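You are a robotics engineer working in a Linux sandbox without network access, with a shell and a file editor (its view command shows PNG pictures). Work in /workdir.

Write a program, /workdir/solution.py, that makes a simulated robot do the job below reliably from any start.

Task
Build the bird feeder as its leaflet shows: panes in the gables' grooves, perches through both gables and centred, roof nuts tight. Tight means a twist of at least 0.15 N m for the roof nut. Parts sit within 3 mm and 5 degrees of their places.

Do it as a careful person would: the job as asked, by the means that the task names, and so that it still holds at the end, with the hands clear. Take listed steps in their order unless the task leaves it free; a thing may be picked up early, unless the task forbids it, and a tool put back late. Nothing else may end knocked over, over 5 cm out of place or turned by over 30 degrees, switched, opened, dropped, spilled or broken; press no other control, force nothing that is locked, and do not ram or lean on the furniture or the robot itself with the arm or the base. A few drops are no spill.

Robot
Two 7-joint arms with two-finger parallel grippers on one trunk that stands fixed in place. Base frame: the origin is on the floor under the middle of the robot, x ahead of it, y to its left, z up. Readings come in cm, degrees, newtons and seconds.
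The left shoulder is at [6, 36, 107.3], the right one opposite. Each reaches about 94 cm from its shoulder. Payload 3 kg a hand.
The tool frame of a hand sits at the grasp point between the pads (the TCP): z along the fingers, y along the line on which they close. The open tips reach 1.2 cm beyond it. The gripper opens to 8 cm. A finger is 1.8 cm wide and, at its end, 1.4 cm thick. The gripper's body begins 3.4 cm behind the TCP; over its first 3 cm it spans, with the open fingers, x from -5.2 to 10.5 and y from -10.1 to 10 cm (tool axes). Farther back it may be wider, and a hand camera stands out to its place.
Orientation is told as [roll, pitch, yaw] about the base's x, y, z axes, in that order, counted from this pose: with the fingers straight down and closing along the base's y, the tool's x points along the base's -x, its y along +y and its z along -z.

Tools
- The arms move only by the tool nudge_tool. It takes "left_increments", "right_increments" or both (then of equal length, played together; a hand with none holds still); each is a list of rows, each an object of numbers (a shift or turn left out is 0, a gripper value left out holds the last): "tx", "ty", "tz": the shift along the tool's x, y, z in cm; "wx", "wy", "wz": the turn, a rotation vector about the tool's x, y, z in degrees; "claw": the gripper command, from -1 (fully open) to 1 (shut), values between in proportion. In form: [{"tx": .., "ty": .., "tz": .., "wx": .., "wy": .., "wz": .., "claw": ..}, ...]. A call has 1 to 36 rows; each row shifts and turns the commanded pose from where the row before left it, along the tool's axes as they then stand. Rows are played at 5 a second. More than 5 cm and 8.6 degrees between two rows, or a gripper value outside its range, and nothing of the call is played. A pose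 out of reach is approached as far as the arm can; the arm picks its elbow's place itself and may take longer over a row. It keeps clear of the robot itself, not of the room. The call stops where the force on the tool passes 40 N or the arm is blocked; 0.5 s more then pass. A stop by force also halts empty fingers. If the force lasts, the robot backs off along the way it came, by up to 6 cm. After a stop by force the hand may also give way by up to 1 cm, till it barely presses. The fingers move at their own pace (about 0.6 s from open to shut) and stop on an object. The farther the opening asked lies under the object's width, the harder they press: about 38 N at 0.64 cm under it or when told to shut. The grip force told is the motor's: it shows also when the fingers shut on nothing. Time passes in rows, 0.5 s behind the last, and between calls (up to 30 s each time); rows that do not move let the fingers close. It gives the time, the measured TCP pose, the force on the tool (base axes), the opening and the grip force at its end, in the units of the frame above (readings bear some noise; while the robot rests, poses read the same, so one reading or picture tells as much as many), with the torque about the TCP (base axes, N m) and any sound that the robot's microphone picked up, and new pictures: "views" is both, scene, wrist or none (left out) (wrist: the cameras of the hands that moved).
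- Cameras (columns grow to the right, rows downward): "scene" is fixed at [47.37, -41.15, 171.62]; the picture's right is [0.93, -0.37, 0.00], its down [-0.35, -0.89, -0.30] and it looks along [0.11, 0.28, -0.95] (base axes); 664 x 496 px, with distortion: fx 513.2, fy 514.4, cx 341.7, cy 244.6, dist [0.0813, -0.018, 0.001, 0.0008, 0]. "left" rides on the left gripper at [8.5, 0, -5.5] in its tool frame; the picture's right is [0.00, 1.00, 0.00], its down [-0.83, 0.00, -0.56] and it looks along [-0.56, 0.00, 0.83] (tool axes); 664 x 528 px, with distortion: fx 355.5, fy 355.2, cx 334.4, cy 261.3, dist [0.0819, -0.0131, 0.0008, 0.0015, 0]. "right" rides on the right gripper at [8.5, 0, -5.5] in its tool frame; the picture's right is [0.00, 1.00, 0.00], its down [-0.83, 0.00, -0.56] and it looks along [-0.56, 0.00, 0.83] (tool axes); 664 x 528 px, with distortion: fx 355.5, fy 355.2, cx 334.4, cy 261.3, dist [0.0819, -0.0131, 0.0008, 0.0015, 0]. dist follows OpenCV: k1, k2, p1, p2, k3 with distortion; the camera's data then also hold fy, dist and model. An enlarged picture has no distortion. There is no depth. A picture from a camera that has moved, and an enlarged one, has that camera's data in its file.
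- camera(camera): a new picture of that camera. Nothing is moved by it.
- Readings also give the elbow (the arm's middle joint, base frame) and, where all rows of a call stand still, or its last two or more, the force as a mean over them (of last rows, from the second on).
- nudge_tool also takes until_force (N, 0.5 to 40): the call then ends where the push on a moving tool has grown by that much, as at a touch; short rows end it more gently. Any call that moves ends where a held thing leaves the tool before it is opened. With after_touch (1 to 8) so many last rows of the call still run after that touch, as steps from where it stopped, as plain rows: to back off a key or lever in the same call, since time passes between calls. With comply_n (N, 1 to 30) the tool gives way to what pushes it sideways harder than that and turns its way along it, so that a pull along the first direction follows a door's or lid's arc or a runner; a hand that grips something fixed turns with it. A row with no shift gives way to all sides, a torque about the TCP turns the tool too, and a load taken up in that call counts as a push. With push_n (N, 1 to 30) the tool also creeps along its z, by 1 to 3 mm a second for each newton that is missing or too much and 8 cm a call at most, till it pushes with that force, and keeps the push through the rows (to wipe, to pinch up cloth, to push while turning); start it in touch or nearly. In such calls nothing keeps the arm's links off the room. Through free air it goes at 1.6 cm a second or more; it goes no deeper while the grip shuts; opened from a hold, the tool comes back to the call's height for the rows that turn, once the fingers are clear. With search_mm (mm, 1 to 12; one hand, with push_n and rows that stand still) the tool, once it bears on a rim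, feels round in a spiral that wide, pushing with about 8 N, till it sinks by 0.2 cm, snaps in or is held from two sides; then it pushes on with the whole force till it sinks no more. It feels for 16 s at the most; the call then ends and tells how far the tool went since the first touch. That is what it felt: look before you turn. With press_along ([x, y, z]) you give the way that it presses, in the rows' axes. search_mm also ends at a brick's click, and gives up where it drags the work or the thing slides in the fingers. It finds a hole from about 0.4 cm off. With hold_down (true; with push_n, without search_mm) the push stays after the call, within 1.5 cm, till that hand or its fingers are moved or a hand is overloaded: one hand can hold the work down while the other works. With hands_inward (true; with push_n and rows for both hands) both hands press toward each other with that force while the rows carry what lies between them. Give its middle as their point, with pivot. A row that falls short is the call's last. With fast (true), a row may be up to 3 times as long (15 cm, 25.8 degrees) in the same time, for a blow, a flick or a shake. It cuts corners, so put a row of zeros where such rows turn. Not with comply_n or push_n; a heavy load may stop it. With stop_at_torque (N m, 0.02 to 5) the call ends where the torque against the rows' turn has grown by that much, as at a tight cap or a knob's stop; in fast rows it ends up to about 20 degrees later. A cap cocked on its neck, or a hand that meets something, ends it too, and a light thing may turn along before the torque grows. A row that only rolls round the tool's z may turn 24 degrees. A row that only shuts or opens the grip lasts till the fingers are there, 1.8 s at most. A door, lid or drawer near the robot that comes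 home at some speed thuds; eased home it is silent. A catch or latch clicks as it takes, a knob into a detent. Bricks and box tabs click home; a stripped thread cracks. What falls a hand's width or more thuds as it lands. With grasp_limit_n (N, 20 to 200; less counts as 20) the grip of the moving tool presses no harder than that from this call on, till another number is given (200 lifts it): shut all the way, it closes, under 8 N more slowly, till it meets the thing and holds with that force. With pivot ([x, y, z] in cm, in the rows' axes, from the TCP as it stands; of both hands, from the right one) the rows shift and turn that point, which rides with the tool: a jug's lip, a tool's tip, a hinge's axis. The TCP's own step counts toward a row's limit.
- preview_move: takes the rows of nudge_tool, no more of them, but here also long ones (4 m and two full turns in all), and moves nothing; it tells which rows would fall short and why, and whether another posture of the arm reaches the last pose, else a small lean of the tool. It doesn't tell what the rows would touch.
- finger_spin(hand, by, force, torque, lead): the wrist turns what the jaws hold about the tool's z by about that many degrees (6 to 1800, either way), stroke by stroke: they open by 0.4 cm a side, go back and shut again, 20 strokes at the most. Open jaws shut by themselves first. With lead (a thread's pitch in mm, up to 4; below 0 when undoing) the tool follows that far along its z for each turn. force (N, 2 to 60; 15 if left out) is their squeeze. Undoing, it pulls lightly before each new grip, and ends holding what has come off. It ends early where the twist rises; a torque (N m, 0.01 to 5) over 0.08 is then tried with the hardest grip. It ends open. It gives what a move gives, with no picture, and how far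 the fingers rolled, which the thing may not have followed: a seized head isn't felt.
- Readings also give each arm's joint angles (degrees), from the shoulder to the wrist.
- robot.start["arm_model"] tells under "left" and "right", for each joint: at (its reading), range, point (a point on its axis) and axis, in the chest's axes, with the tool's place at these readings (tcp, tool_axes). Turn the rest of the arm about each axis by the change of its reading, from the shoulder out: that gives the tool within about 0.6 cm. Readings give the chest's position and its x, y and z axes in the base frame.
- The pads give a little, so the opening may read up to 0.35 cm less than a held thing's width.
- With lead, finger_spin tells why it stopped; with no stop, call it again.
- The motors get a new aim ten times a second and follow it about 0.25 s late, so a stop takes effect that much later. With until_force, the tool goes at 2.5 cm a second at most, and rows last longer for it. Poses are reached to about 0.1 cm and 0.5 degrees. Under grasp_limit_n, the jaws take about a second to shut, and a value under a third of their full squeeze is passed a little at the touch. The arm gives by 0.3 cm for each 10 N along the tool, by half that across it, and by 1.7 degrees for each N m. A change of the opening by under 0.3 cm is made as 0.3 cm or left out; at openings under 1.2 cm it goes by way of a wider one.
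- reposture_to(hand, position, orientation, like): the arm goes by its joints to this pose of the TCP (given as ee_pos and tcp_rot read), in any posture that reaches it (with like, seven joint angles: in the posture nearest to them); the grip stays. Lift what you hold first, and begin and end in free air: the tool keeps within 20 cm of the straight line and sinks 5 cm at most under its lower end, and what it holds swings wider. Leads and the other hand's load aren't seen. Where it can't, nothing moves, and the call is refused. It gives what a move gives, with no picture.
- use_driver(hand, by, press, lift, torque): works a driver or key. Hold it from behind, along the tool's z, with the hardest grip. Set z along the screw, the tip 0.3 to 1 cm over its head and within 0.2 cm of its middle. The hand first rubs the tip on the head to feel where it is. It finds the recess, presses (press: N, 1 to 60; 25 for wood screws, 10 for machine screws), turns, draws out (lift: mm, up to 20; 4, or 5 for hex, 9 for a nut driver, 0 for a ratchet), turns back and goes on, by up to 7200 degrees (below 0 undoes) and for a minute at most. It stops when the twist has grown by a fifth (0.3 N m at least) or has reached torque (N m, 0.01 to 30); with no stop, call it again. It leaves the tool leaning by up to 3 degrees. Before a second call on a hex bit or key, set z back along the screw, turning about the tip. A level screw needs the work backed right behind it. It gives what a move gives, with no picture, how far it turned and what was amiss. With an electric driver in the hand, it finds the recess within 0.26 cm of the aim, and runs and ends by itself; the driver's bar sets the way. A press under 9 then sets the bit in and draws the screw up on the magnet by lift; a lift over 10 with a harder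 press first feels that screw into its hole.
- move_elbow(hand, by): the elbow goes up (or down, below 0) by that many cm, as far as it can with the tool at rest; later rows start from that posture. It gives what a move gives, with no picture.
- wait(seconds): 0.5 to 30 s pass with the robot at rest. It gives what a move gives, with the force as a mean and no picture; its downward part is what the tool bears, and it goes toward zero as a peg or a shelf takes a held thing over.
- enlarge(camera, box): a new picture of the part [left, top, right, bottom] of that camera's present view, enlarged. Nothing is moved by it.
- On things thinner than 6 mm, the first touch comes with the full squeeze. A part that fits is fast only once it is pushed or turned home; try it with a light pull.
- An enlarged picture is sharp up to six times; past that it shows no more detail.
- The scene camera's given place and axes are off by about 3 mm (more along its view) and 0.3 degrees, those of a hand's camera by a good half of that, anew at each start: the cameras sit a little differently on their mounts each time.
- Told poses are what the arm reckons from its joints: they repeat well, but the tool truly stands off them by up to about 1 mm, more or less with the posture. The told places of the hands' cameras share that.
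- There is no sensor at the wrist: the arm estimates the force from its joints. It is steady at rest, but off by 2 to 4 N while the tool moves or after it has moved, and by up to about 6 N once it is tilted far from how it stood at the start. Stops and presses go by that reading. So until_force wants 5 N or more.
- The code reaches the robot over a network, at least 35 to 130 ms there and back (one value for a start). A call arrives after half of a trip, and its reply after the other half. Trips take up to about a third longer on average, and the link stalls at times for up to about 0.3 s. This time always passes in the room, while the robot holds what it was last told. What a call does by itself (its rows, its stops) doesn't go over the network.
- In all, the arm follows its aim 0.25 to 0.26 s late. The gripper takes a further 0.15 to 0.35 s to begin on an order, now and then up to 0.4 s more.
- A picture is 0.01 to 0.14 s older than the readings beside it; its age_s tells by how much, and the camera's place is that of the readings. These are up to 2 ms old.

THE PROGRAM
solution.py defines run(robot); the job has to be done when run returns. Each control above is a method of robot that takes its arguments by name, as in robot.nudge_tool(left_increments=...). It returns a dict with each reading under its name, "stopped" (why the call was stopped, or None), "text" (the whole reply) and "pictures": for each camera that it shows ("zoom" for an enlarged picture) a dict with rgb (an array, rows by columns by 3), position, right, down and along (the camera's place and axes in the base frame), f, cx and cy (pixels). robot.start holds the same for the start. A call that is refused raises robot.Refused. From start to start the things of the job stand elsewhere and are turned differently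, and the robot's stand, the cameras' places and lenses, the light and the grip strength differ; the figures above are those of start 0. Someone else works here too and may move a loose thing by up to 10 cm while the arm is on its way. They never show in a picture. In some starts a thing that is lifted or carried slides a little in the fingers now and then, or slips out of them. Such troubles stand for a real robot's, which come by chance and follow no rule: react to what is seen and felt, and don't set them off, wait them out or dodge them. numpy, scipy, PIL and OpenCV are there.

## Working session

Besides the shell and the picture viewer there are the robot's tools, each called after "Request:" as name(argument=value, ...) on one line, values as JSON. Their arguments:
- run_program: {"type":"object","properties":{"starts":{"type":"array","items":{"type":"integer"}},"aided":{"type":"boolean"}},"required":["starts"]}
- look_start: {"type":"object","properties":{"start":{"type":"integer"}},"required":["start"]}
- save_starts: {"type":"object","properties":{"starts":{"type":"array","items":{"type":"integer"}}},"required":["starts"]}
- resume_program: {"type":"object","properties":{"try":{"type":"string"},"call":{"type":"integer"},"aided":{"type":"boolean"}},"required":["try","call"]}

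Start 0 reads:
t: 0.0
left_ee_pos: [68.91, 11.64, 103.92]
left_tcp_rot: [0.0, 0.0, 0.0]
left_force: [0.0, 0.0, 0.0]
left_wrist_torque: [0.0, 0.0, 0.0]
left_finger_gap: 8.0
left_grasp_force: 0.1
left_joint angles: [17.9, 23.8, 4.0, 90.6, -1.7, 65.7, 22.2]
left_elbow: [25.1, 29.2, 132.91]
right_ee_pos: [42.06, -31.24, 106.93]
right_tcp_rot: [0.0, 0.1, 0.0]
right_force: [0.0, 0.0, 0.0]
right_wrist_torque: [0.0, 0.0, 0.0]
right_finger_gap: 8.0
right_grasp_force: 0.0
right_joint angles: [2.6, -33.0, 4.5, 150.8, 2.8, 62.2, 5.1]
right_elbow: [-4.3, -35.8, 138.29]
chest position: [-0.01, -0.02, 107.29]
chest axes: [[1.0, 0.0, 0.0], [0.0, 1.0, 0.0], [0.0, 0.0, 1.0]]
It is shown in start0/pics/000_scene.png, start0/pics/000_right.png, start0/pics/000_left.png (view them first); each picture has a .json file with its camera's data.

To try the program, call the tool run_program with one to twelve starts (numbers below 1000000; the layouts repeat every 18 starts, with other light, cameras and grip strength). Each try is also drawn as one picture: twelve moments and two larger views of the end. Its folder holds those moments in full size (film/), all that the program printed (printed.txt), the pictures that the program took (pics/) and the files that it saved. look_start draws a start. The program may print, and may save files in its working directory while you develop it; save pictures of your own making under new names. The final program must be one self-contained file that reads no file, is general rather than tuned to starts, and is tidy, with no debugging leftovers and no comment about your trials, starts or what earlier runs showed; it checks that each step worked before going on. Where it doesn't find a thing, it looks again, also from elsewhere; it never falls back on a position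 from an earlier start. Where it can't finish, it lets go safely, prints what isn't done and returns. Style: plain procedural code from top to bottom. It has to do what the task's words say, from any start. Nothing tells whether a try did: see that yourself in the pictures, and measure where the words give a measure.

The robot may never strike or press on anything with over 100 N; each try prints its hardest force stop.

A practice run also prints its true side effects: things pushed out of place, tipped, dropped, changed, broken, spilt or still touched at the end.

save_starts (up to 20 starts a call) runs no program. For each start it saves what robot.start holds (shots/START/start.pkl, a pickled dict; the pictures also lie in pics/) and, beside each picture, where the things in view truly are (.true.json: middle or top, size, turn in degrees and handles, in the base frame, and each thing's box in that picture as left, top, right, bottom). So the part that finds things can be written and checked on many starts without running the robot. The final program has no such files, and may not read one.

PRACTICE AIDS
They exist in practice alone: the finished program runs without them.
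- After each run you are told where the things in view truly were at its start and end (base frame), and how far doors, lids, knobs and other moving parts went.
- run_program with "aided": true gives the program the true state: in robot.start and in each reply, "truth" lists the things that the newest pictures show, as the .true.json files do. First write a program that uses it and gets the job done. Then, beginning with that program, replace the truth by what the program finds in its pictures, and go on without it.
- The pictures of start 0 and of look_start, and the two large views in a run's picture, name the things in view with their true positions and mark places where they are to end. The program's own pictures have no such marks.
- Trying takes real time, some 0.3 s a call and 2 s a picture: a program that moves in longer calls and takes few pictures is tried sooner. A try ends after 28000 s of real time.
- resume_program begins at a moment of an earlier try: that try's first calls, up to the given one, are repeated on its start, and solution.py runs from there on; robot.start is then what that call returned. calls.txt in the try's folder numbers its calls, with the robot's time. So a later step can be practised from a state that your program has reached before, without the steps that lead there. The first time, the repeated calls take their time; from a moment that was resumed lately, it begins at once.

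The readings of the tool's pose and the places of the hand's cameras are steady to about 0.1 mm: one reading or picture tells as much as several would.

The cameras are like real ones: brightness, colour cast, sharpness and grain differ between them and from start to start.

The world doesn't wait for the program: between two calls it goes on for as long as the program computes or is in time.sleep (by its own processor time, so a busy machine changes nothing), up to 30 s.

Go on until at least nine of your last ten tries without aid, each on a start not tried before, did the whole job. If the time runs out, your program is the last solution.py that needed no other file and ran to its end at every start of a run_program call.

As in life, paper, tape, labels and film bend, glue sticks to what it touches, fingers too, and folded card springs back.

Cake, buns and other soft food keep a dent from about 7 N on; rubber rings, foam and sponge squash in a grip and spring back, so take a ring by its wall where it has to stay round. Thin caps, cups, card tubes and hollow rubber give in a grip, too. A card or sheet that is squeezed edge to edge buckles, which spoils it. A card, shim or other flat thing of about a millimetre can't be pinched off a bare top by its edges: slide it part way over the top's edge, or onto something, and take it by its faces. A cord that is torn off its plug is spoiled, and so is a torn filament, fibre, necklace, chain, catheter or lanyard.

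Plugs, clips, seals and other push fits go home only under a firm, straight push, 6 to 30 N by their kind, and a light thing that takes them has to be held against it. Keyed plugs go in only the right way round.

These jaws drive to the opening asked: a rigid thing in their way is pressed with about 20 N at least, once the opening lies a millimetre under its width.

```bash
cd /workdir; ls -laR . | head -50; cat start0/pics/*.json
```

```text
.:
total 16
drwxr-xr-x  4 agent agent 4096 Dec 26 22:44 .
drwxr-xr-x 22 root  root  4096 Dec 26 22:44 ..
drwxr-xr-x  2 agent agent 4096 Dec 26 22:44 pics
drwxr-xr-x  3 agent agent 4096 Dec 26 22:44 start0

./pics:
total 8
drwxr-xr-x 2 agent agent 4096 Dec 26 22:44 .
drwxr-xr-x 4 agent agent 4096 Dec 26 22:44 ..

./start0:
total 12
drwxr-xr-x 3 agent agent 4096 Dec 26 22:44 .
drwxr-xr-x 4 agent agent 4096 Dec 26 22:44 ..
drwxr-xr-x 2 agent agent 4096 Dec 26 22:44 pics

./start0/pics:
total 1564
drwxr-xr-x 2 agent agent   4096 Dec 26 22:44 .
drwxr-xr-x 3 agent agent   4096 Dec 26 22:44 ..
-rw-r--r-- 1 agent agent    271 Jan  1  1970 000_left.json
-rw-r--r-- 1 agent agent 526894 Jan  1  1970 000_left.png
-rw-r--r-- 1 agent agent    273 Jan  1  1970 000_right.json
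-rw-r--r-- 1 agent agent 488834 Jan  1  1970 000_right.png
-rw-r--r-- 1 agent agent    273 Jan  1  1970 000_scene.json
-rw-r--r-- 1 agent agent 557459 Jan  1  1970 000_scene.png
{"position": [60.33, 11.63, 109.38], "right": [-0.0009, 1.0, -0.0012], "down": [0.827, 0.0014, 0.5622], "along": [0.5622, -0.0005, -0.827], "f": 355.5, "cx": 334.4, "cy": 261.3, "fy": 355.2, "dist": [0.0819, -0.0131, 0.0008, 0.0015, 0], "model": "radial", "age_s": 0.047}{"position": [33.45, -31.29, 112.4], "right": [-0.0008, 1.0, -0.0008], "down": [0.8278, 0.0011, 0.5611], "along": [0.5611, -0.0002, -0.8278], "f": 355.5, "cx": 334.4, "cy": 261.3, "fy": 355.2, "dist": [0.0819, -0.0131, 0.0008, 0.0015, 0], "model": "radial", "age_s": 0.026}{"position": [47.37, -41.15, 171.62], "right": [0.9304, -0.3666, 0.0], "down": [-0.3496, -0.8874, -0.3003], "along": [0.1101, 0.2794, -0.9538], "f": 513.2, "cx": 341.7, "cy": 244.6, "fy": 514.4, "dist": [0.0813, -0.018, 0.001, 0.0008, 0], "model": "radial", "age_s": 0.042}
```

View /workdir/start0/pics/000_scene.png

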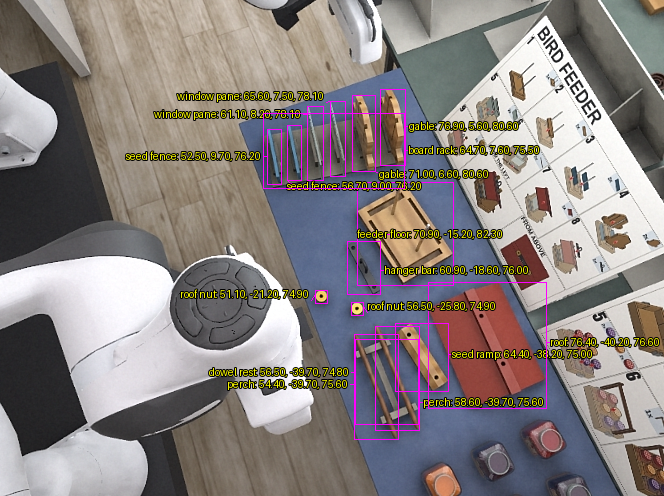

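View /workdir/start0/pics/000_right.png

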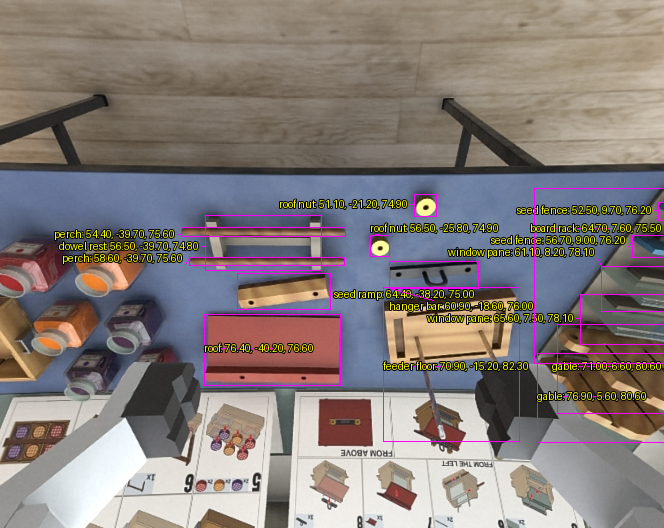

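View /workdir/start0/pics/000_left.png

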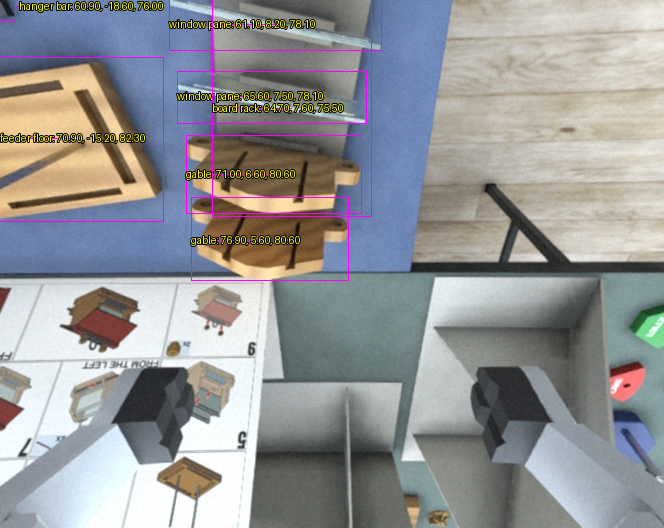

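Request:
save_starts(starts=[0,1,2,3,4,5,6,7,8,9,10,11,12,13,14,15,16,17])

```text
shots/0: start.pkl, pics/000_scene.true.json, pics/000_right.true.json, pics/000_left.true.json
shots/1: start.pkl, pics/000_scene.true.json, pics/000_right.true.json, pics/000_left.true.json
shots/2: start.pkl, pics/000_scene.true.json, pics/000_right.true.json, pics/000_left.true.json
shots/3: start.pkl, pics/000_scene.true.json, pics/000_right.true.json, pics/000_left.true.json
shots/4: start.pkl, pics/000_scene.true.json, pics/000_right.true.json, pics/000_left.true.json
shots/5: start.pkl, pics/000_scene.true.json, pics/000_right.true.json, pics/000_left.true.json
shots/6: start.pkl, pics/000_scene.true.json, pics/000_right.true.json, pics/000_left.true.json
shots/7: start.pkl, pics/000_scene.true.json, pics/000_right.true.json, pics/000_left.true.json
shots/8: start.pkl, pics/000_scene.true.json, pics/000_right.true.json, pics/000_left.true.json
shots/9: start.pkl, pics/000_scene.true.json, pics/000_right.true.json, pics/000_left.true.json
shots/10: start.pkl, pics/000_scene.true.json, pics/000_right.true.json, pics/000_left.true.json
shots/11: start.pkl, pics/000_scene.true.json, pics/000_right.true.json, pics/000_left.true.json
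shots/12: start.pkl, pics/000_scene.true.json, pics/000_right.true.json, pics/000_left.true.json
shots/13: start.pkl, pics/000_scene.true.json, pics/000_right.true.json, pics/000_left.true.json
shots/14: start.pkl, pics/000_scene.true.json, pics/000_right.true.json, pics/000_left.true.json
shots/15: start.pkl, pics/000_scene.true.json, pics/000_right.true.json, pics/000_left.true.json
shots/16: start.pkl, pics/000_scene.true.json, pics/000_right.true.json, pics/000_left.true.json
shots/17: start.pkl, pics/000_scene.true.json, pics/000_right.true.json, pics/000_left.true.json
```

```bash
cd /workdir; nproc; free -g; python3 -c "import cv2,scipy,numpy,sys;print(cv2.__version__,scipy.__version__,numpy.__version__,sys.version)"; pip list 2>/dev/null | head -50
```

```text
2
               total        used        free      shared  buff/cache   available
Mem:               3           0           3           0           0           3
Swap:              0           0           0
4.12.0 1.16.1 2.3.5 3.13.15 (main, Aug  5 2026, 12:25:43) [GCC 15.3.0]
```

```bash
cd /workdir; cat shots/0/pics/000_scene.true.json; echo; ls shots/0/pics; python3 -c "
import pickle
d=pickle.load(open('shots/0/start.pkl','rb'))
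for k,v in d.items():
    if k=='pictures':
        for c,p in v.items(): print(c,{a:(b if a!='rgb' else b.shape) for a,b in p.items()})
    else: print(k,v)
"
```

```text
{"time_s": 0.0, "things": [{"name": "feeder floor", "centre": [70.9, -15.2, 82.3], "size": [17.0, 11.4, 16.6], "yaw": -81.0, "tilt": 0, "foot_top_z": [74.0, 90.5], "box": [357, 182, 453, 285]}, {"name": "gable", "centre": [71.0, 6.6, 80.6], "size": [1.2, 15.0, 11.9], "yaw": -10.0, "tilt": 0, "foot_top_z": [74.6, 86.5], "box": [352, 95, 375, 171]}, {"name": "seed fence", "centre": [52.5, 9.7, 76.2], "size": [11.0, 0.6, 3.2], "yaw": -100.0, "tilt": 0, "foot_top_z": [74.6, 77.8], "box": [267, 129, 281, 184]}, {"name": "window pane", "centre": [61.1, 8.2, 78.1], "size": [13.2, 0.3, 7.0], "yaw": -100.0, "tilt": 0, "foot_top_z": [74.6, 81.6], "box": [307, 106, 323, 180]}, {"name": "perch", "centre": [54.4, -39.7, 75.6], "size": [19.0, 0.9, 0.9], "yaw": -90.0, "tilt": 0, "foot_top_z": [75.2, 76.1], "box": [354, 334, 398, 439]}, {"name": "gable", "centre": [76.9, 5.6, 80.6], "size": [1.2, 15.0, 11.9], "yaw": -10.0, "tilt": 0, "foot_top_z": [74.6, 86.5], "box": [380, 89, 405, 165]}, {"name": "seed fence", "centre": [56.7, 9.0, 76.2], "size": [11.0, 0.6, 3.2], "yaw": -100.0, "tilt": 0, "foot_top_z": [74.6, 77.8], "box": [287, 125, 301, 180]}, {"name": "window pane", "centre": [65.6, 7.5, 78.1], "size": [13.2, 0.3, 7.0], "yaw": -100.0, "tilt": 0, "foot_top_z": [74.6, 81.6], "box": [330, 101, 345, 176]}, {"name": "perch", "centre": [58.6, -39.7, 75.6], "size": [19.0, 0.9, 0.9], "yaw": -90.0, "tilt": 0, "foot_top_z": [75.2, 76.1], "box": [375, 326, 419, 430]}, {"name": "seed ramp", "centre": [64.4, -38.2, 75.0], "size": [12.0, 3.4, 2.0], "yaw": -80.0, "tilt": 0, "foot_top_z": [74.0, 76.0], "box": [395, 323, 448, 391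]}, {"name": "roof", "centre": [76.4, -40.2, 76.6], "size": [19.0, 14.8, 5.3], "yaw": -91.0, "tilt": 0, "foot_top_z": [74.0, 79.3], "box": [428, 282, 546, 408]}, {"name": "hanger bar", "centre": [60.9, -18.6, 76.0], "size": [11.0, 1.6, 4.0], "yaw": -85.0, "tilt": 0, "foot_top_z": [74.0, 78.0], "box": [347, 241, 380, 294]}, {"name": "roof nut", "centre": [51.1, -21.2, 74.9], "size": [2.2, 2.2, 1.9], "yaw": 27.0, "tilt": 0, "foot_top_z": [74.0, 75.9], "box": [315, 290, 327, 303]}, {"name": "roof nut", "centre": [56.5, -25.8, 74.9], "size": [2.2, 2.2, 1.9], "yaw": 74.0, "tilt": 0, "foot_top_z": [74.0, 75.9], "box": [351, 302, 363, 315]}, {"name": "board rack", "centre": [64.7, 7.6, 75.5], "size": [12.0, 27.9, 3.0], "yaw": -100.0, "tilt": 0, "foot_top_z": [74.0, 77.0], "box": [263, 113, 404, 188]}, {"name": "dowel rest", "centre": [56.5, -39.7, 74.8], "size": [13.2, 6.8, 1.7], "yaw": -90.0, "tilt": 0, "foot_top_z": [74.0, 75.7], "box": [355, 339, 418, 424]}]}
000_left.json
000_left.png
000_left.true.json
000_right.json
000_right.png
000_right.true.json
000_scene.json
000_scene.png
000_scene.true.json
stopped None
text t: 0.0
left_ee_pos: [68.91, 11.64, 103.92]
left_tcp_rot: [0.0, 0.0, 0.0]
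left_force: [0.0, 0.0, 0.0]
left_wrist_torque: [0.0, 0.0, 0.0]
left_finger_gap: 8.0
left_grasp_force: 0.1
left_joint angles: [17.9, 23.8, 4.0, 90.6, -1.7, 65.7, 22.2]
left_elbow: [25.1, 29.2, 132.91]
right_ee_pos: [42.06, -31.24, 106.93]
right_tcp_rot: [0.0, 0.1, 0.0]
right_force: [0.0, 0.0, 0.0]
right_wrist_torque: [0.0, 0.0, 0.0]
right_finger_gap: 8.0
right_grasp_force: 0.0
right_joint angles: [2.6, -33.0, 4.5, 150.8, 2.8, 62.2, 5.1]
right_elbow: [-4.3, -35.8, 138.29]
chest position: [-0.01, -0.02, 107.29]
chest axes: [[1.0, 0.0, 0.0], [0.0, 1.0, 0.0], [0.0, 0.0, 1.0]]
t 0.0
left_ee_pos [68.91, 11.64, 103.92]
left_tcp_rot [0.0, 0.0, 0.0]
left_force [0.0, 0.0, 0.0]
left_wrist_torque [0.0, 0.0, 0.0]
left_finger_gap 8.0
left_grasp_force 0.1
left_joint angles [17.9, 23.8, 4.0, 90.6, -1.7, 65.7, 22.2]
left_elbow [25.1, 29.2, 132.91]
right_ee_pos [42.06, -31.24, 106.93]
right_tcp_rot [0.0, 0.1, 0.0]
right_force [0.0, 0.0, 0.0]
right_wrist_torque [0.0, 0.0, 0.0]
right_finger_gap 8.0
right_grasp_force 0.0
right_joint angles [2.6, -33.0, 4.5, 150.8, 2.8, 62.2, 5.1]
right_elbow [-4.3, -35.8, 138.29]
chest position [-0.01, -0.02, 107.29]
chest axes [[1.0, 0.0, 0.0], [0.0, 1.0, 0.0], [0.0, 0.0, 1.0]]
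scene {'position': array([ 47.37, -41.15, 171.62]), 'right': array([ 0.9304, -0.3666,  0.    ]), 'down': array([-0.3496, -0.8874, -0.3003]), 'along': array([ 0.1101,  0.2794, -0.9538]), 'f': 513.2, 'cx': 341.7, 'cy': 244.6, 'fy': 514.4, 'dist': array([ 0.0813, -0.018 ,  0.001 ,  0.0008,  0.    ]), 'model': 'radial', 'age_s': 0.042, 'rgb': (496, 664, 3)}
right {'position': array([ 33.45, -31.29, 112.4 ]), 'right': array([-8.e-04,  1.e+00, -8.e-04]), 'down': array([0.8278, 0.0011, 0.5611]), 'along': array([ 5.611e-01, -2.000e-04, -8.278e-01]), 'f': 355.5, 'cx': 334.4, 'cy': 261.3, 'fy': 355.2, 'dist': array([ 0.0819, -0.0131,  0.0008,  0.0015,  0.    ]), 'model': 'radial', 'age_s': 0.026, 'rgb': (528, 664, 3)}
left {'position': array([ 60.33,  11.63, 109.38]), 'right': array([-9.0e-04,  1.0e+00, -1.2e-03]), 'down': array([0.827 , 0.0014, 0.5622]), 'along': array([ 5.622e-01, -5.000e-04, -8.270e-01]), 'f': 355.5, 'cx': 334.4, 'cy': 261.3, 'fy': 355.2, 'dist': array([ 0.0819, -0.0131,  0.0008,  0.0015,  0.    ]), 'model': 'radial', 'age_s': 0.047, 'rgb': (528, 664, 3)}
arm_model {'left': {'at': [17.86, 23.78, 3.96, 90.58, -1.75, 65.67, 22.23], 'range': [[-164.0, 164.0], [-99.0, 99.0], [-164.0, 164.0], [6.0, 174.0], [-164.0, 164.0], [-33.0, 179.0], [-209.0, 119.0]], 'point': [[6.0, 36.0, 0.0], [6.0, 36.0, 0.0], [18.13, 32.09, 28.92], [25.12, 29.24, 25.6], [60.76, 14.97, 17.31], [60.76, 14.97, 17.31], [68.92, 11.64, 6.62]], 'axis': [[0.0, 0.0, -1.0], [0.3066, 0.9518, 0.0], [-0.3838, 0.1236, -0.9151], [0.366, 0.9302, -0.0278], [-0.8438, 0.3443, 0.4115], [0.3778, 0.9259, 0.0], [-0.0005, 0.0002, 1.0]], 'slides': [False, False, False, False, False, False, False], 'tcp': [68.92, 11.64, -3.38], 'tool_axes': [[-1.0, -0.0005, -0.0005], [-0.0005, 1.0, -0.0002], [0.0005, -0.0002, -1.0]]},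 'right': {'at': [2.62, -32.97, 4.54, 150.79, 2.82, 62.18, 5.1], 'range': [[-164.0, 164.0], [-99.0, 99.0], [-164.0, 164.0], [6.0, 174.0], [-164.0, 164.0], [-33.0, 179.0], [-209.0, 119.0]], 'point': [[6.0, -36.0, 0.0], [6.0, -36.0, 0.0], [-11.18, -36.79, 26.51], [-4.31, -35.82, 30.99], [33.3, -32.04, 20.32], [33.3, -32.04, 20.32], [42.05, -31.25, 9.61]], 'axis': [[0.0, 0.0, 1.0], [-0.0457, 0.999, 0.0], [-0.5436, -0.0249, 0.839], [-0.1119, 0.9928, -0.0431], [0.8804, 0.079, -0.4675], [-0.0891, 0.996, 0.0005], [-0.001, 0.0004, -1.0]], 'slides': [False, False, False, False, False, False, False], 'tcp': [42.04, -31.25, -0.39], 'tool_axes': [[-1.0, -0.0002, 0.001], [-0.0002, 1.0, 0.0004], [-0.001, 0.0004, -1.0]]}}
```

```bash
cd /workdir; python3 -c "
from PIL import Image
for g in range(3):
    W=Image.new('RGB',(664*3,496*2))
    for i in range(6):
        W.paste(Image.open(f'shots/{g*6+i}/pics/000_scene.png'),((i%3)*664,(i//3)*496))
    W.save(f'pics/m{g}.png')
"
```

```text
(no output)
```

View /workdir/pics/m0.png

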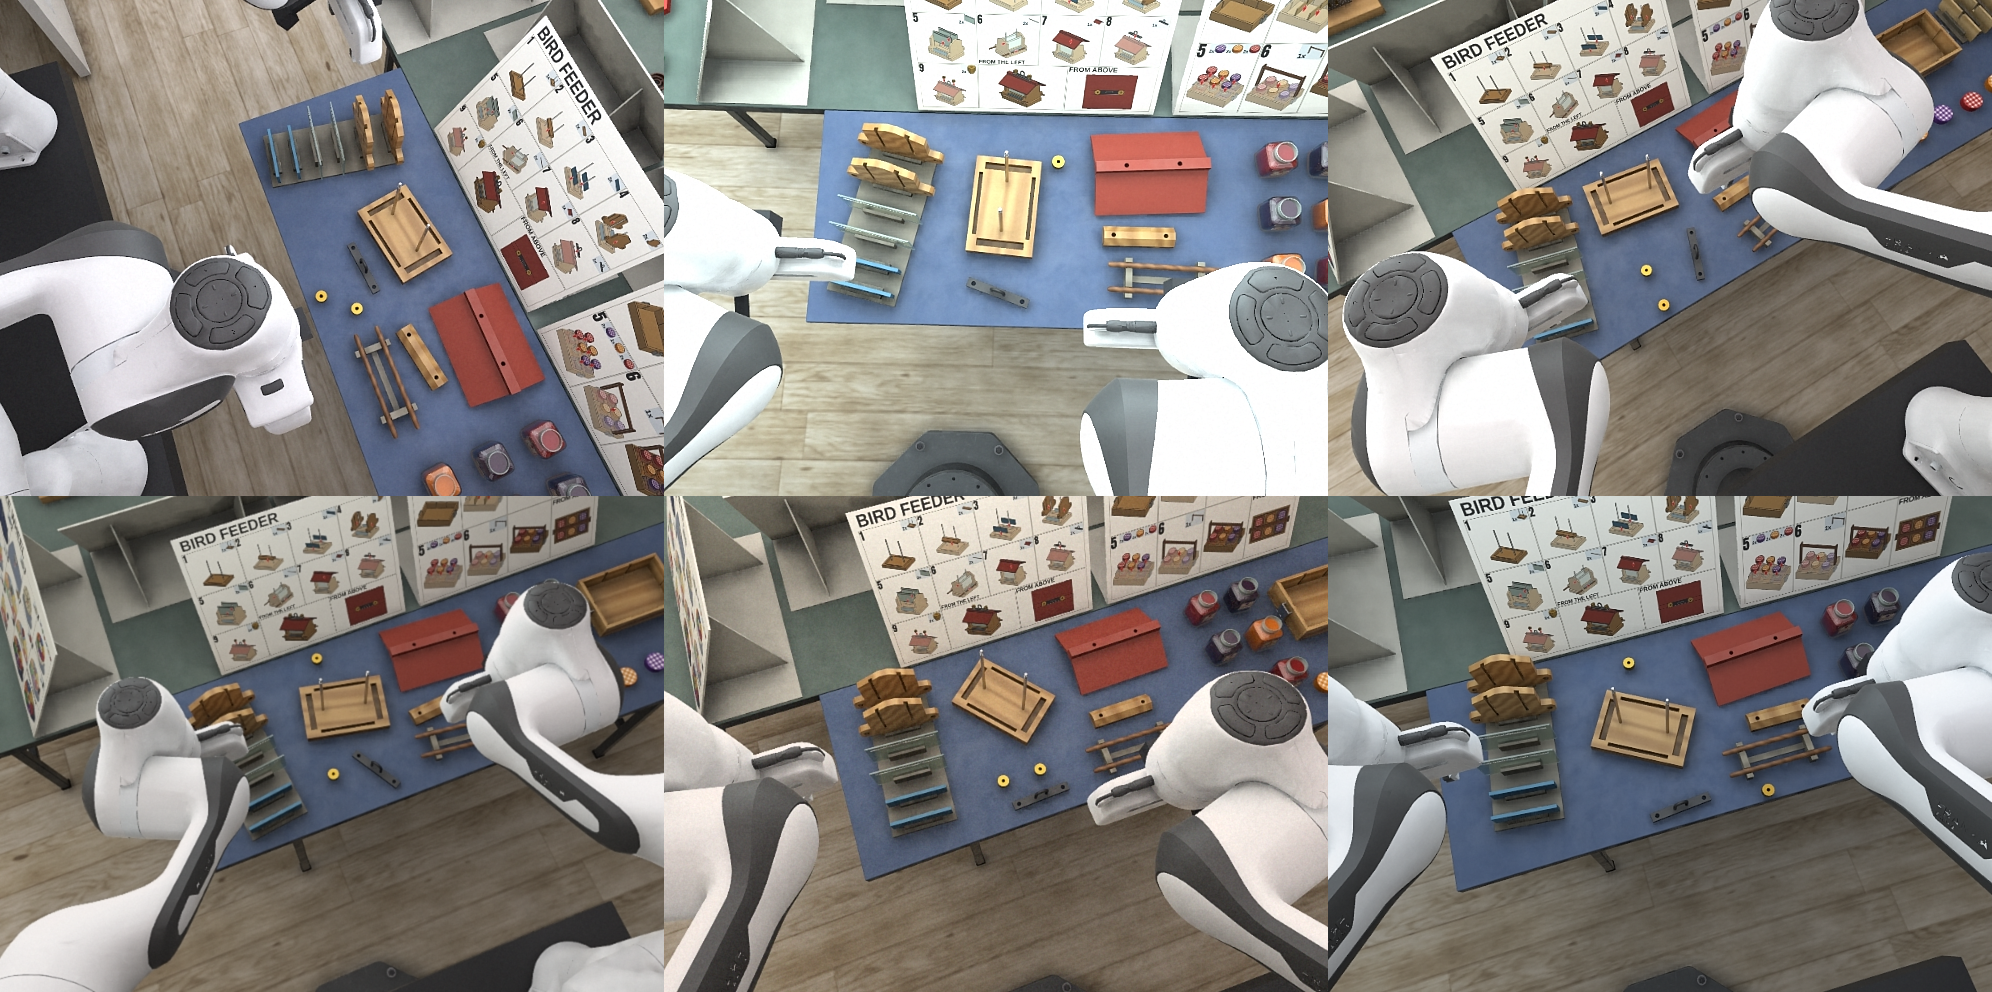

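View /workdir/pics/m1.png

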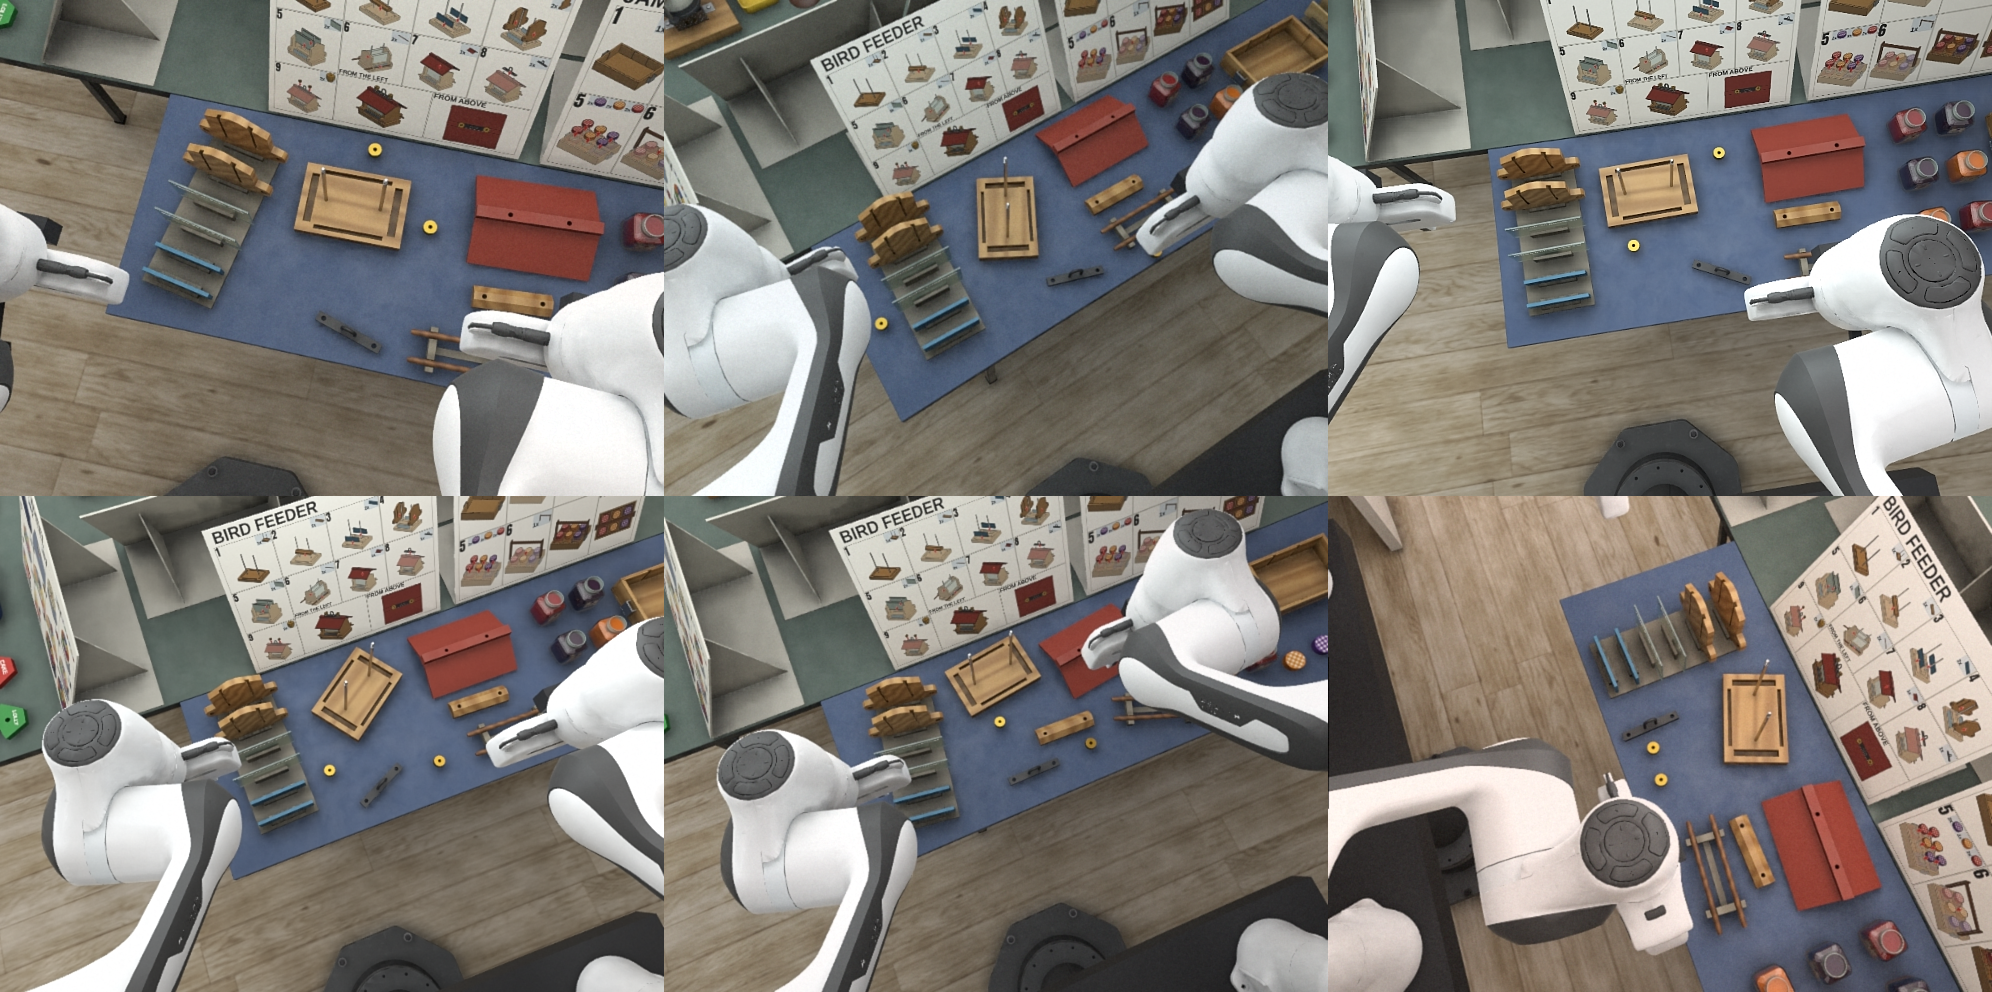

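View /workdir/pics/m2.png

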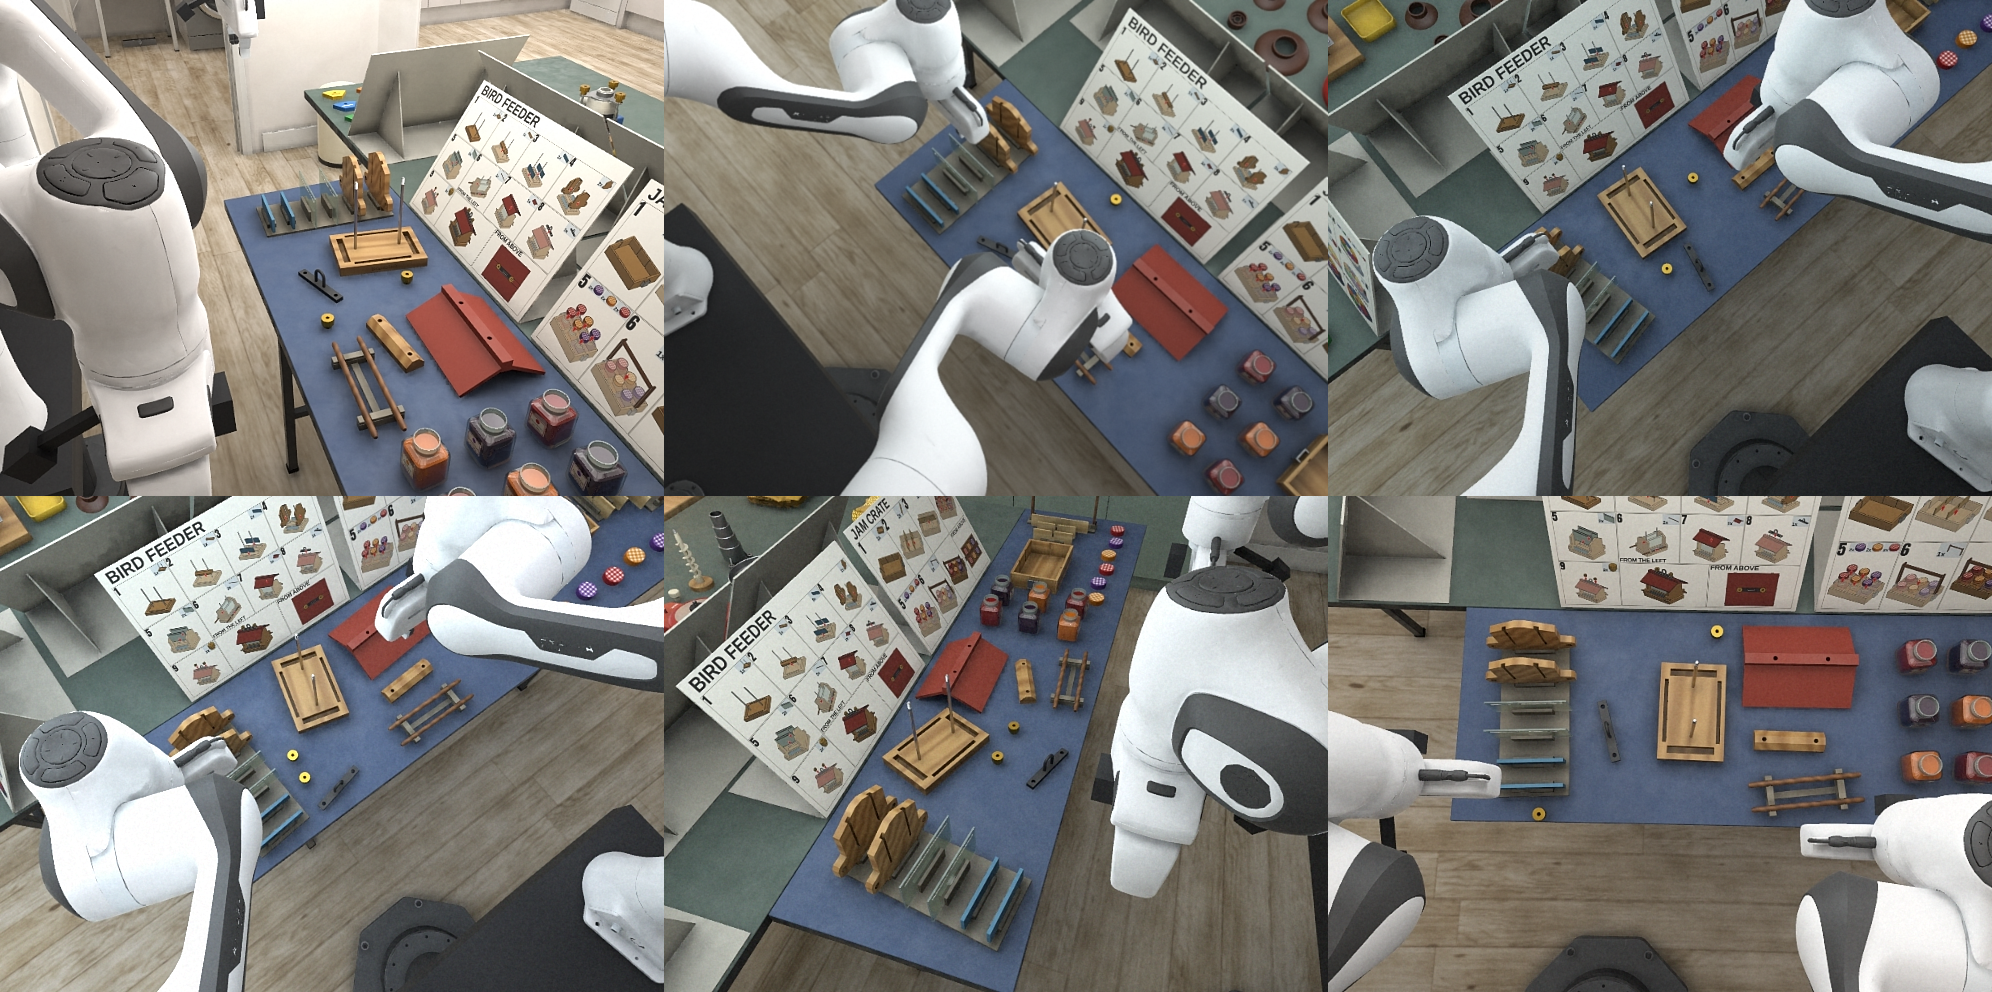

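```bash
cd /workdir; python3 -c "
import json,pickle
for s in range(18):
    d=pickle.load(open(f'shots/{s}/start.pkl','rb'))
    print('--',s,d['left_ee_pos'],d['right_ee_pos'],d['chest position'],d['pictures']['scene']['position'],d['pictures']['scene']['f'])
    T=json.load(open(f'shots/{s}/pics/000_scene.true.json'))['things']
    print('; '.join(f\"{t['name'].split()[-1]} {t['centre'][0]},{t['centre'][1]} {t['yaw']:.0f}\" for t in sorted(T,key=lambda t:t['name']) if t['name'] not in ('seed fence','window pane','perch')))
    if s<4: print({t['name']:t['size']+[t['centre'][2]] for t in T})
"
```

```text
-- 0 [68.91, 11.64, 103.92] [42.06, -31.24, 106.93] [-0.01, -0.02, 107.29] [ 47.37 -41.15 171.62] 513.2
rack 64.7,7.6 -100; rest 56.5,-39.7 -90; floor 70.9,-15.2 -81; gable 71.0,6.6 -10; gable 76.9,5.6 -10; bar 60.9,-18.6 -85; roof 76.4,-40.2 -91; nut 51.1,-21.2 27; nut 56.5,-25.8 74; ramp 64.4,-38.2 -80
{'feeder floor': [17.0, 11.4, 16.6, 82.3], 'gable': [1.2, 15.0, 11.9, 80.6], 'seed fence': [11.0, 0.6, 3.2, 76.2], 'window pane': [13.2, 0.3, 7.0, 78.1], 'perch': [19.0, 0.9, 0.9, 75.6], 'seed ramp': [12.0, 3.4, 2.0, 75.0], 'roof': [19.0, 14.8, 5.3, 76.6], 'hanger bar': [11.0, 1.6, 4.0, 76.0], 'roof nut': [2.2, 2.2, 1.9, 74.9], 'board rack': [12.0, 27.9, 3.0, 75.5], 'dowel rest': [13.2, 6.8, 1.7, 74.8]}
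-- 1 [52.71, 14.17, 104.49] [46.2, -31.32, 106.73] [0.01, -0.0, 107.29] [ 43.38 -13.57 174.12] 587.5
rack 65.8,8.8 -103; rest 56.5,-39.2 -92; floor 68.6,-11.9 175; gable 72.0,7.4 -13; gable 77.8,6.1 -13; bar 53.7,-11.2 -109; roof 75.4,-36.7 -87; nut 76.7,-21.2 7; nut 49.9,-39.2 -13; ramp 63.9,-35.1 -90
{'feeder floor': [17.0, 11.4, 16.6, 82.3], 'gable': [1.2, 15.0, 11.9, 80.6], 'seed fence': [11.0, 0.6, 3.2, 76.2], 'window pane': [13.2, 0.3, 7.0, 78.1], 'perch': [19.0, 0.9, 0.9, 75.6], 'seed ramp': [12.0, 3.4, 2.0, 75.0], 'roof': [19.0, 14.8, 5.3, 76.6], 'hanger bar': [11.0, 1.6, 4.0, 76.0], 'roof nut': [2.2, 2.2, 1.9, 74.9], 'board rack': [12.0, 27.9, 3.0, 75.5], 'dowel rest': [13.2, 6.8, 1.7, 74.8]}
-- 2 [51.72, 16.95, 107.01] [56.29, -21.82, 108.15] [0.01, -0.0, 107.3] [ 36.49   3.71 169.63] 484.0
rack 68.1,12.1 -104; rest 54.8,-33.2 -78; floor 73.6,-9.1 -98; gable 74.3,10.6 -14; gable 80.1,9.1 -14; bar 56.4,-14.4 -20; roof 76.2,-35.4 -86; nut 58.2,-4.0 22; nut 50.5,-3.4 54; ramp 63.4,-29.8 94
{'feeder floor': [17.0, 11.4, 16.6, 82.3], 'gable': [1.2, 15.0, 11.9, 80.6], 'seed fence': [11.0, 0.6, 3.2, 76.2], 'window pane': [13.2, 0.3, 7.0, 78.1], 'perch': [19.0, 0.9, 0.9, 75.6], 'seed ramp': [12.0, 3.4, 2.0, 75.0], 'roof': [19.0, 14.8, 5.3, 76.6], 'hanger bar': [11.0, 1.6, 4.0, 76.0], 'roof nut': [2.2, 2.2, 1.9, 74.9], 'dowel rest': [13.2, 6.8, 1.7, 74.8], 'board rack': [12.0, 27.9, 3.0, 75.5]}
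-- 3 [56.57, 13.62, 105.44] [49.51, -34.85, 107.39] [0.0, -0.02, 107.27] [ 20.81   2.4  202.46] 665.4
rack 65.2,5.1 -83; rest 55.2,-37.3 -97; floor 69.8,-17.2 -102; gable 71.5,5.9 7; gable 77.5,6.6 7; bar 55.4,-18.5 -149; roof 75.7,-39.5 -94; nut 82.1,-15.8 50; nut 57.1,-10.0 -70; ramp 63.1,-35.4 -85
{'feeder floor': [17.0, 11.4, 16.6, 82.3], 'gable': [1.2, 15.0, 11.9, 80.6], 'seed fence': [11.0, 0.6, 3.2, 76.2], 'window pane': [13.2, 0.3, 7.0, 78.1], 'perch': [19.0, 0.9, 0.9, 75.6], 'seed ramp': [12.0, 3.4, 2.0, 75.0], 'roof': [19.0, 14.8, 5.3, 76.6], 'hanger bar': [11.0, 1.6, 4.0, 76.0], 'roof nut': [2.2, 2.2, 1.9, 74.9], 'board rack': [12.0, 27.9, 3.0, 75.5], 'dowel rest': [13.2, 6.8, 1.7, 74.8]}
-- 4 [59.44, 23.28, 107.87] [45.69, -23.43, 103.6] [0.0, 0.02, 107.29] [ 36.13   0.83 170.25] 526.7
rack 72.2,7.6 -94; rest 59.7,-33.8 -91; floor 77.3,-13.2 -140; gable 78.5,7.2 -4; gable 84.5,6.9 -4; bar 56.9,-13.4 -88; roof 80.9,-37.7 -89; nut 61.6,-7.7 1; nut 61.5,-14.9 -47; ramp 67.7,-34.2 -90
-- 5 [57.09, 19.43, 104.11] [49.71, -38.11, 103.77] [0.0, 0.01, 107.31] [ 31.25  -5.62 169.4 ] 550.7
jar 58.5,-53.0 -86; rest 55.9,-33.0 -90; floor 66.8,-11.3 61; gable 75.7,10.5 -5; gable 81.6,9.9 -5; bar 51.1,-13.7 -85; roof 75.4,-34.7 -86; nut 49.5,-29.1 -10; nut 80.2,-12.0 -81; ramp 62.6,-36.1 -91
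-- 6 [49.63, 16.88, 102.15] [51.57, -37.73, 109.06] [-0.0, -0.02, 107.3] [ 43.95 -17.9  174.19] 639.0
rack 66.8,8.3 -101; rest 53.2,-35.6 -88; floor 72.7,-13.3 -89; gable 73.1,7.1 -11; gable 79.0,6.0 -11; bar 53.0,-16.7 -107; roof 75.4,-41.7 -87; nut 82.7,-14.9 91; nut 71.7,-26.0 24; ramp 62.9,-40.4 -85
-- 7 [63.48, 23.42, 101.27] [46.31, -30.27, 101.18] [-0.01, -0.01, 107.32] [ 34.78   8.43 170.19] 528.0
rack 68.4,5.6 -93; rest 56.0,-37.8 -90; floor 70.8,-14.4 -29; gable 74.7,5.3 -3; gable 80.7,5.0 -3; bar 53.8,-19.3 -108; roof 76.8,-39.2 -91; nut 64.7,16.1 -31; nut 49.6,-34.8 -21; ramp 63.8,-35.6 -91
-- 8 [64.37, 25.92, 104.94] [46.84, -27.24, 108.97] [-0.01, 0.0, 107.3] [ 43.27  -7.72 178.08] 559.5
rack 67.1,10.8 -89; rest 54.0,-40.5 -93; floor 72.9,-8.3 91; gable 73.5,10.9 1; gable 79.5,11.1 1; bar 55.7,-19.5 64; roof 74.9,-39.2 -89; nut 62.8,-4.1 -151; nut 78.1,-22.7 28; ramp 64.0,-37.0 -90
-- 9 [61.65, 19.67, 99.28] [48.4, -31.62, 104.85] [-0.0, 0.0, 107.31] [ 40.12   1.7  172.64] 501.8
rack 68.3,8.0 -88; rest 55.8,-40.9 -91; floor 74.4,-14.1 -54; gable 74.6,8.3 2; gable 80.6,8.5 2; bar 55.0,-11.8 116; roof 75.2,-38.0 -90; nut 61.1,-3.1 5; nut 55.2,-24.1 -71; ramp 64.1,-36.8 -92
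-- 10 [57.19, 20.78, 98.55] [62.79, -30.07, 98.55] [0.01, -0.0, 107.3] [ 38.98   2.8  171.87] 486.3
rack 66.6,11.7 -98; rest 56.8,-38.6 -110; floor 76.8,-9.7 -82; gable 72.8,10.7 -8; gable 78.8,9.9 -8; bar 54.5,-9.5 -90; roof 74.0,-32.0 -82; nut 66.6,-7.0 -1; nut 55.2,-22.4 -95; ramp 60.4,-19.0 88
-- 11 [63.66, 10.67, 106.95] [51.12, -40.71, 98.82] [0.0, 0.01, 107.29] [ 52.92 -46.76 170.23] 544.2
jar 63.5,-63.0 -86; rest 61.7,-44.1 -96; floor 79.1,-21.3 -112; gable 75.8,-1.1 2; gable 81.8,-1.0 2; bar 60.7,-15.5 -177; roof 80.5,-46.0 -95; nut 59.7,-20.0 121; nut 58.9,-26.0 -17; ramp 69.0,-43.0 -90
-- 12 [54.42, 13.25, 108.7] [29.57, -70.66, 98.54] [-0.0, 0.0, 107.3] [  31.37 -105.76  143.23] 607.7
floor 72.2,-15.9 -9; gable 73.9,2.3 -3; gable 79.9,2.0 -3; bar 58.3,-21.8 -69; lid 55.0,-79.0 -50; roof 76.5,-44.5 -91; nut 73.8,-26.0 59; nut 56.1,-32.3 178; ramp 64.6,-40.5 -82; jar 58.5,-71.7 -96
-- 13 [61.63, 14.57, 103.86] [52.54, -24.13, 105.0] [-0.0, 0.01, 107.3] [ 31.78 -34.78 204.96] 665.4
rack 64.7,14.2 -89; rest 55.7,-25.8 -92; floor 70.6,-8.7 -96; gable 71.1,14.3 1; gable 77.1,14.4 1; bar 58.3,-3.2 -68; roof 75.4,-33.2 -88; nut 82.8,-11.4 65; nut 56.4,-12.2 157; ramp 63.5,-30.1 -88
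-- 14 [67.5, 11.72, 100.55] [58.82, -34.33, 107.09] [0.01, -0.0, 107.27] [ 42.14   1.36 174.15] 491.5
rack 66.3,3.4 -79; rest 55.7,-46.5 -83; floor 72.5,-17.1 175; gable 72.5,4.7 11; gable 78.4,5.8 11; bar 55.8,-18.6 -13; roof 74.9,-48.2 -89; nut 59.6,-13.1 100; nut 71.1,-30.5 -61; ramp 64.0,-43.0 -90
-- 15 [59.81, 17.48, 103.05] [60.96, -28.7, 105.9] [-0.01, -0.02, 107.29] [ 37.27   5.81 169.79] 476.1
rack 65.0,10.1 -86; rest 54.0,-30.0 -91; floor 73.7,-12.8 165; gable 71.3,10.5 4; gable 77.3,10.9 4; bar 52.9,-5.0 -78; roof 75.6,-33.7 -85; nut 63.6,-1.4 -150; nut 58.4,-0.7 166; ramp 62.8,-30.8 -87
-- 16 [48.32, 4.11, 103.09] [46.07, -37.46, 103.66] [0.0, -0.0, 107.3] [ 52.87  36.5  149.98] 517.0
rack 74.6,3.2 -99; rest 64.2,-47.0 -85; floor 84.1,-20.6 -113; gable 80.9,2.2 -9; gable 86.8,1.3 -9; bar 63.0,-22.9 -112; roof 86.9,-42.1 -90; nut 72.5,-21.8 -14; nut 71.8,-30.0 -81; ramp 73.5,-44.1 -68
-- 17 [56.94, 13.0, 104.13] [51.19, -41.21, 102.53] [0.01, -0.01, 107.3] [ 51.36 -15.99 175.03] 583.1
jar 63.5,-58.0 -86; rest 58.9,-39.2 -83; floor 72.4,-19.8 -1; gable 77.6,7.9 2; gable 83.6,8.1 2; bar 68.9,-5.3 15; roof 81.1,-38.0 -90; nut 86.9,-24.0 -179; nut 54.3,5.7 1; ramp 67.7,-36.6 -91
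```

```bash
cd /workdir; cat > solution.py <<'E'
from PIL import Image
def run(robot):
    boxes=[(180,0,440,170),(180,0,310,100),(300,0,430,90),(190,70,320,170),(290,50,420,150),(160,160,300,340),(280,140,420,320),(380,100,520,290)]
    for i,b in enumerate(boxes):
        r=robot.enlarge(camera='scene',box=list(b))
        p=r['pictures']['zoom']
        print({k:(v if k!='rgb' else v.shape) for k,v in p.items()})
    print(r['text'])
    print([m for m in dir(robot) if not m.startswith('_')])
E
```

```text
(no output)
```

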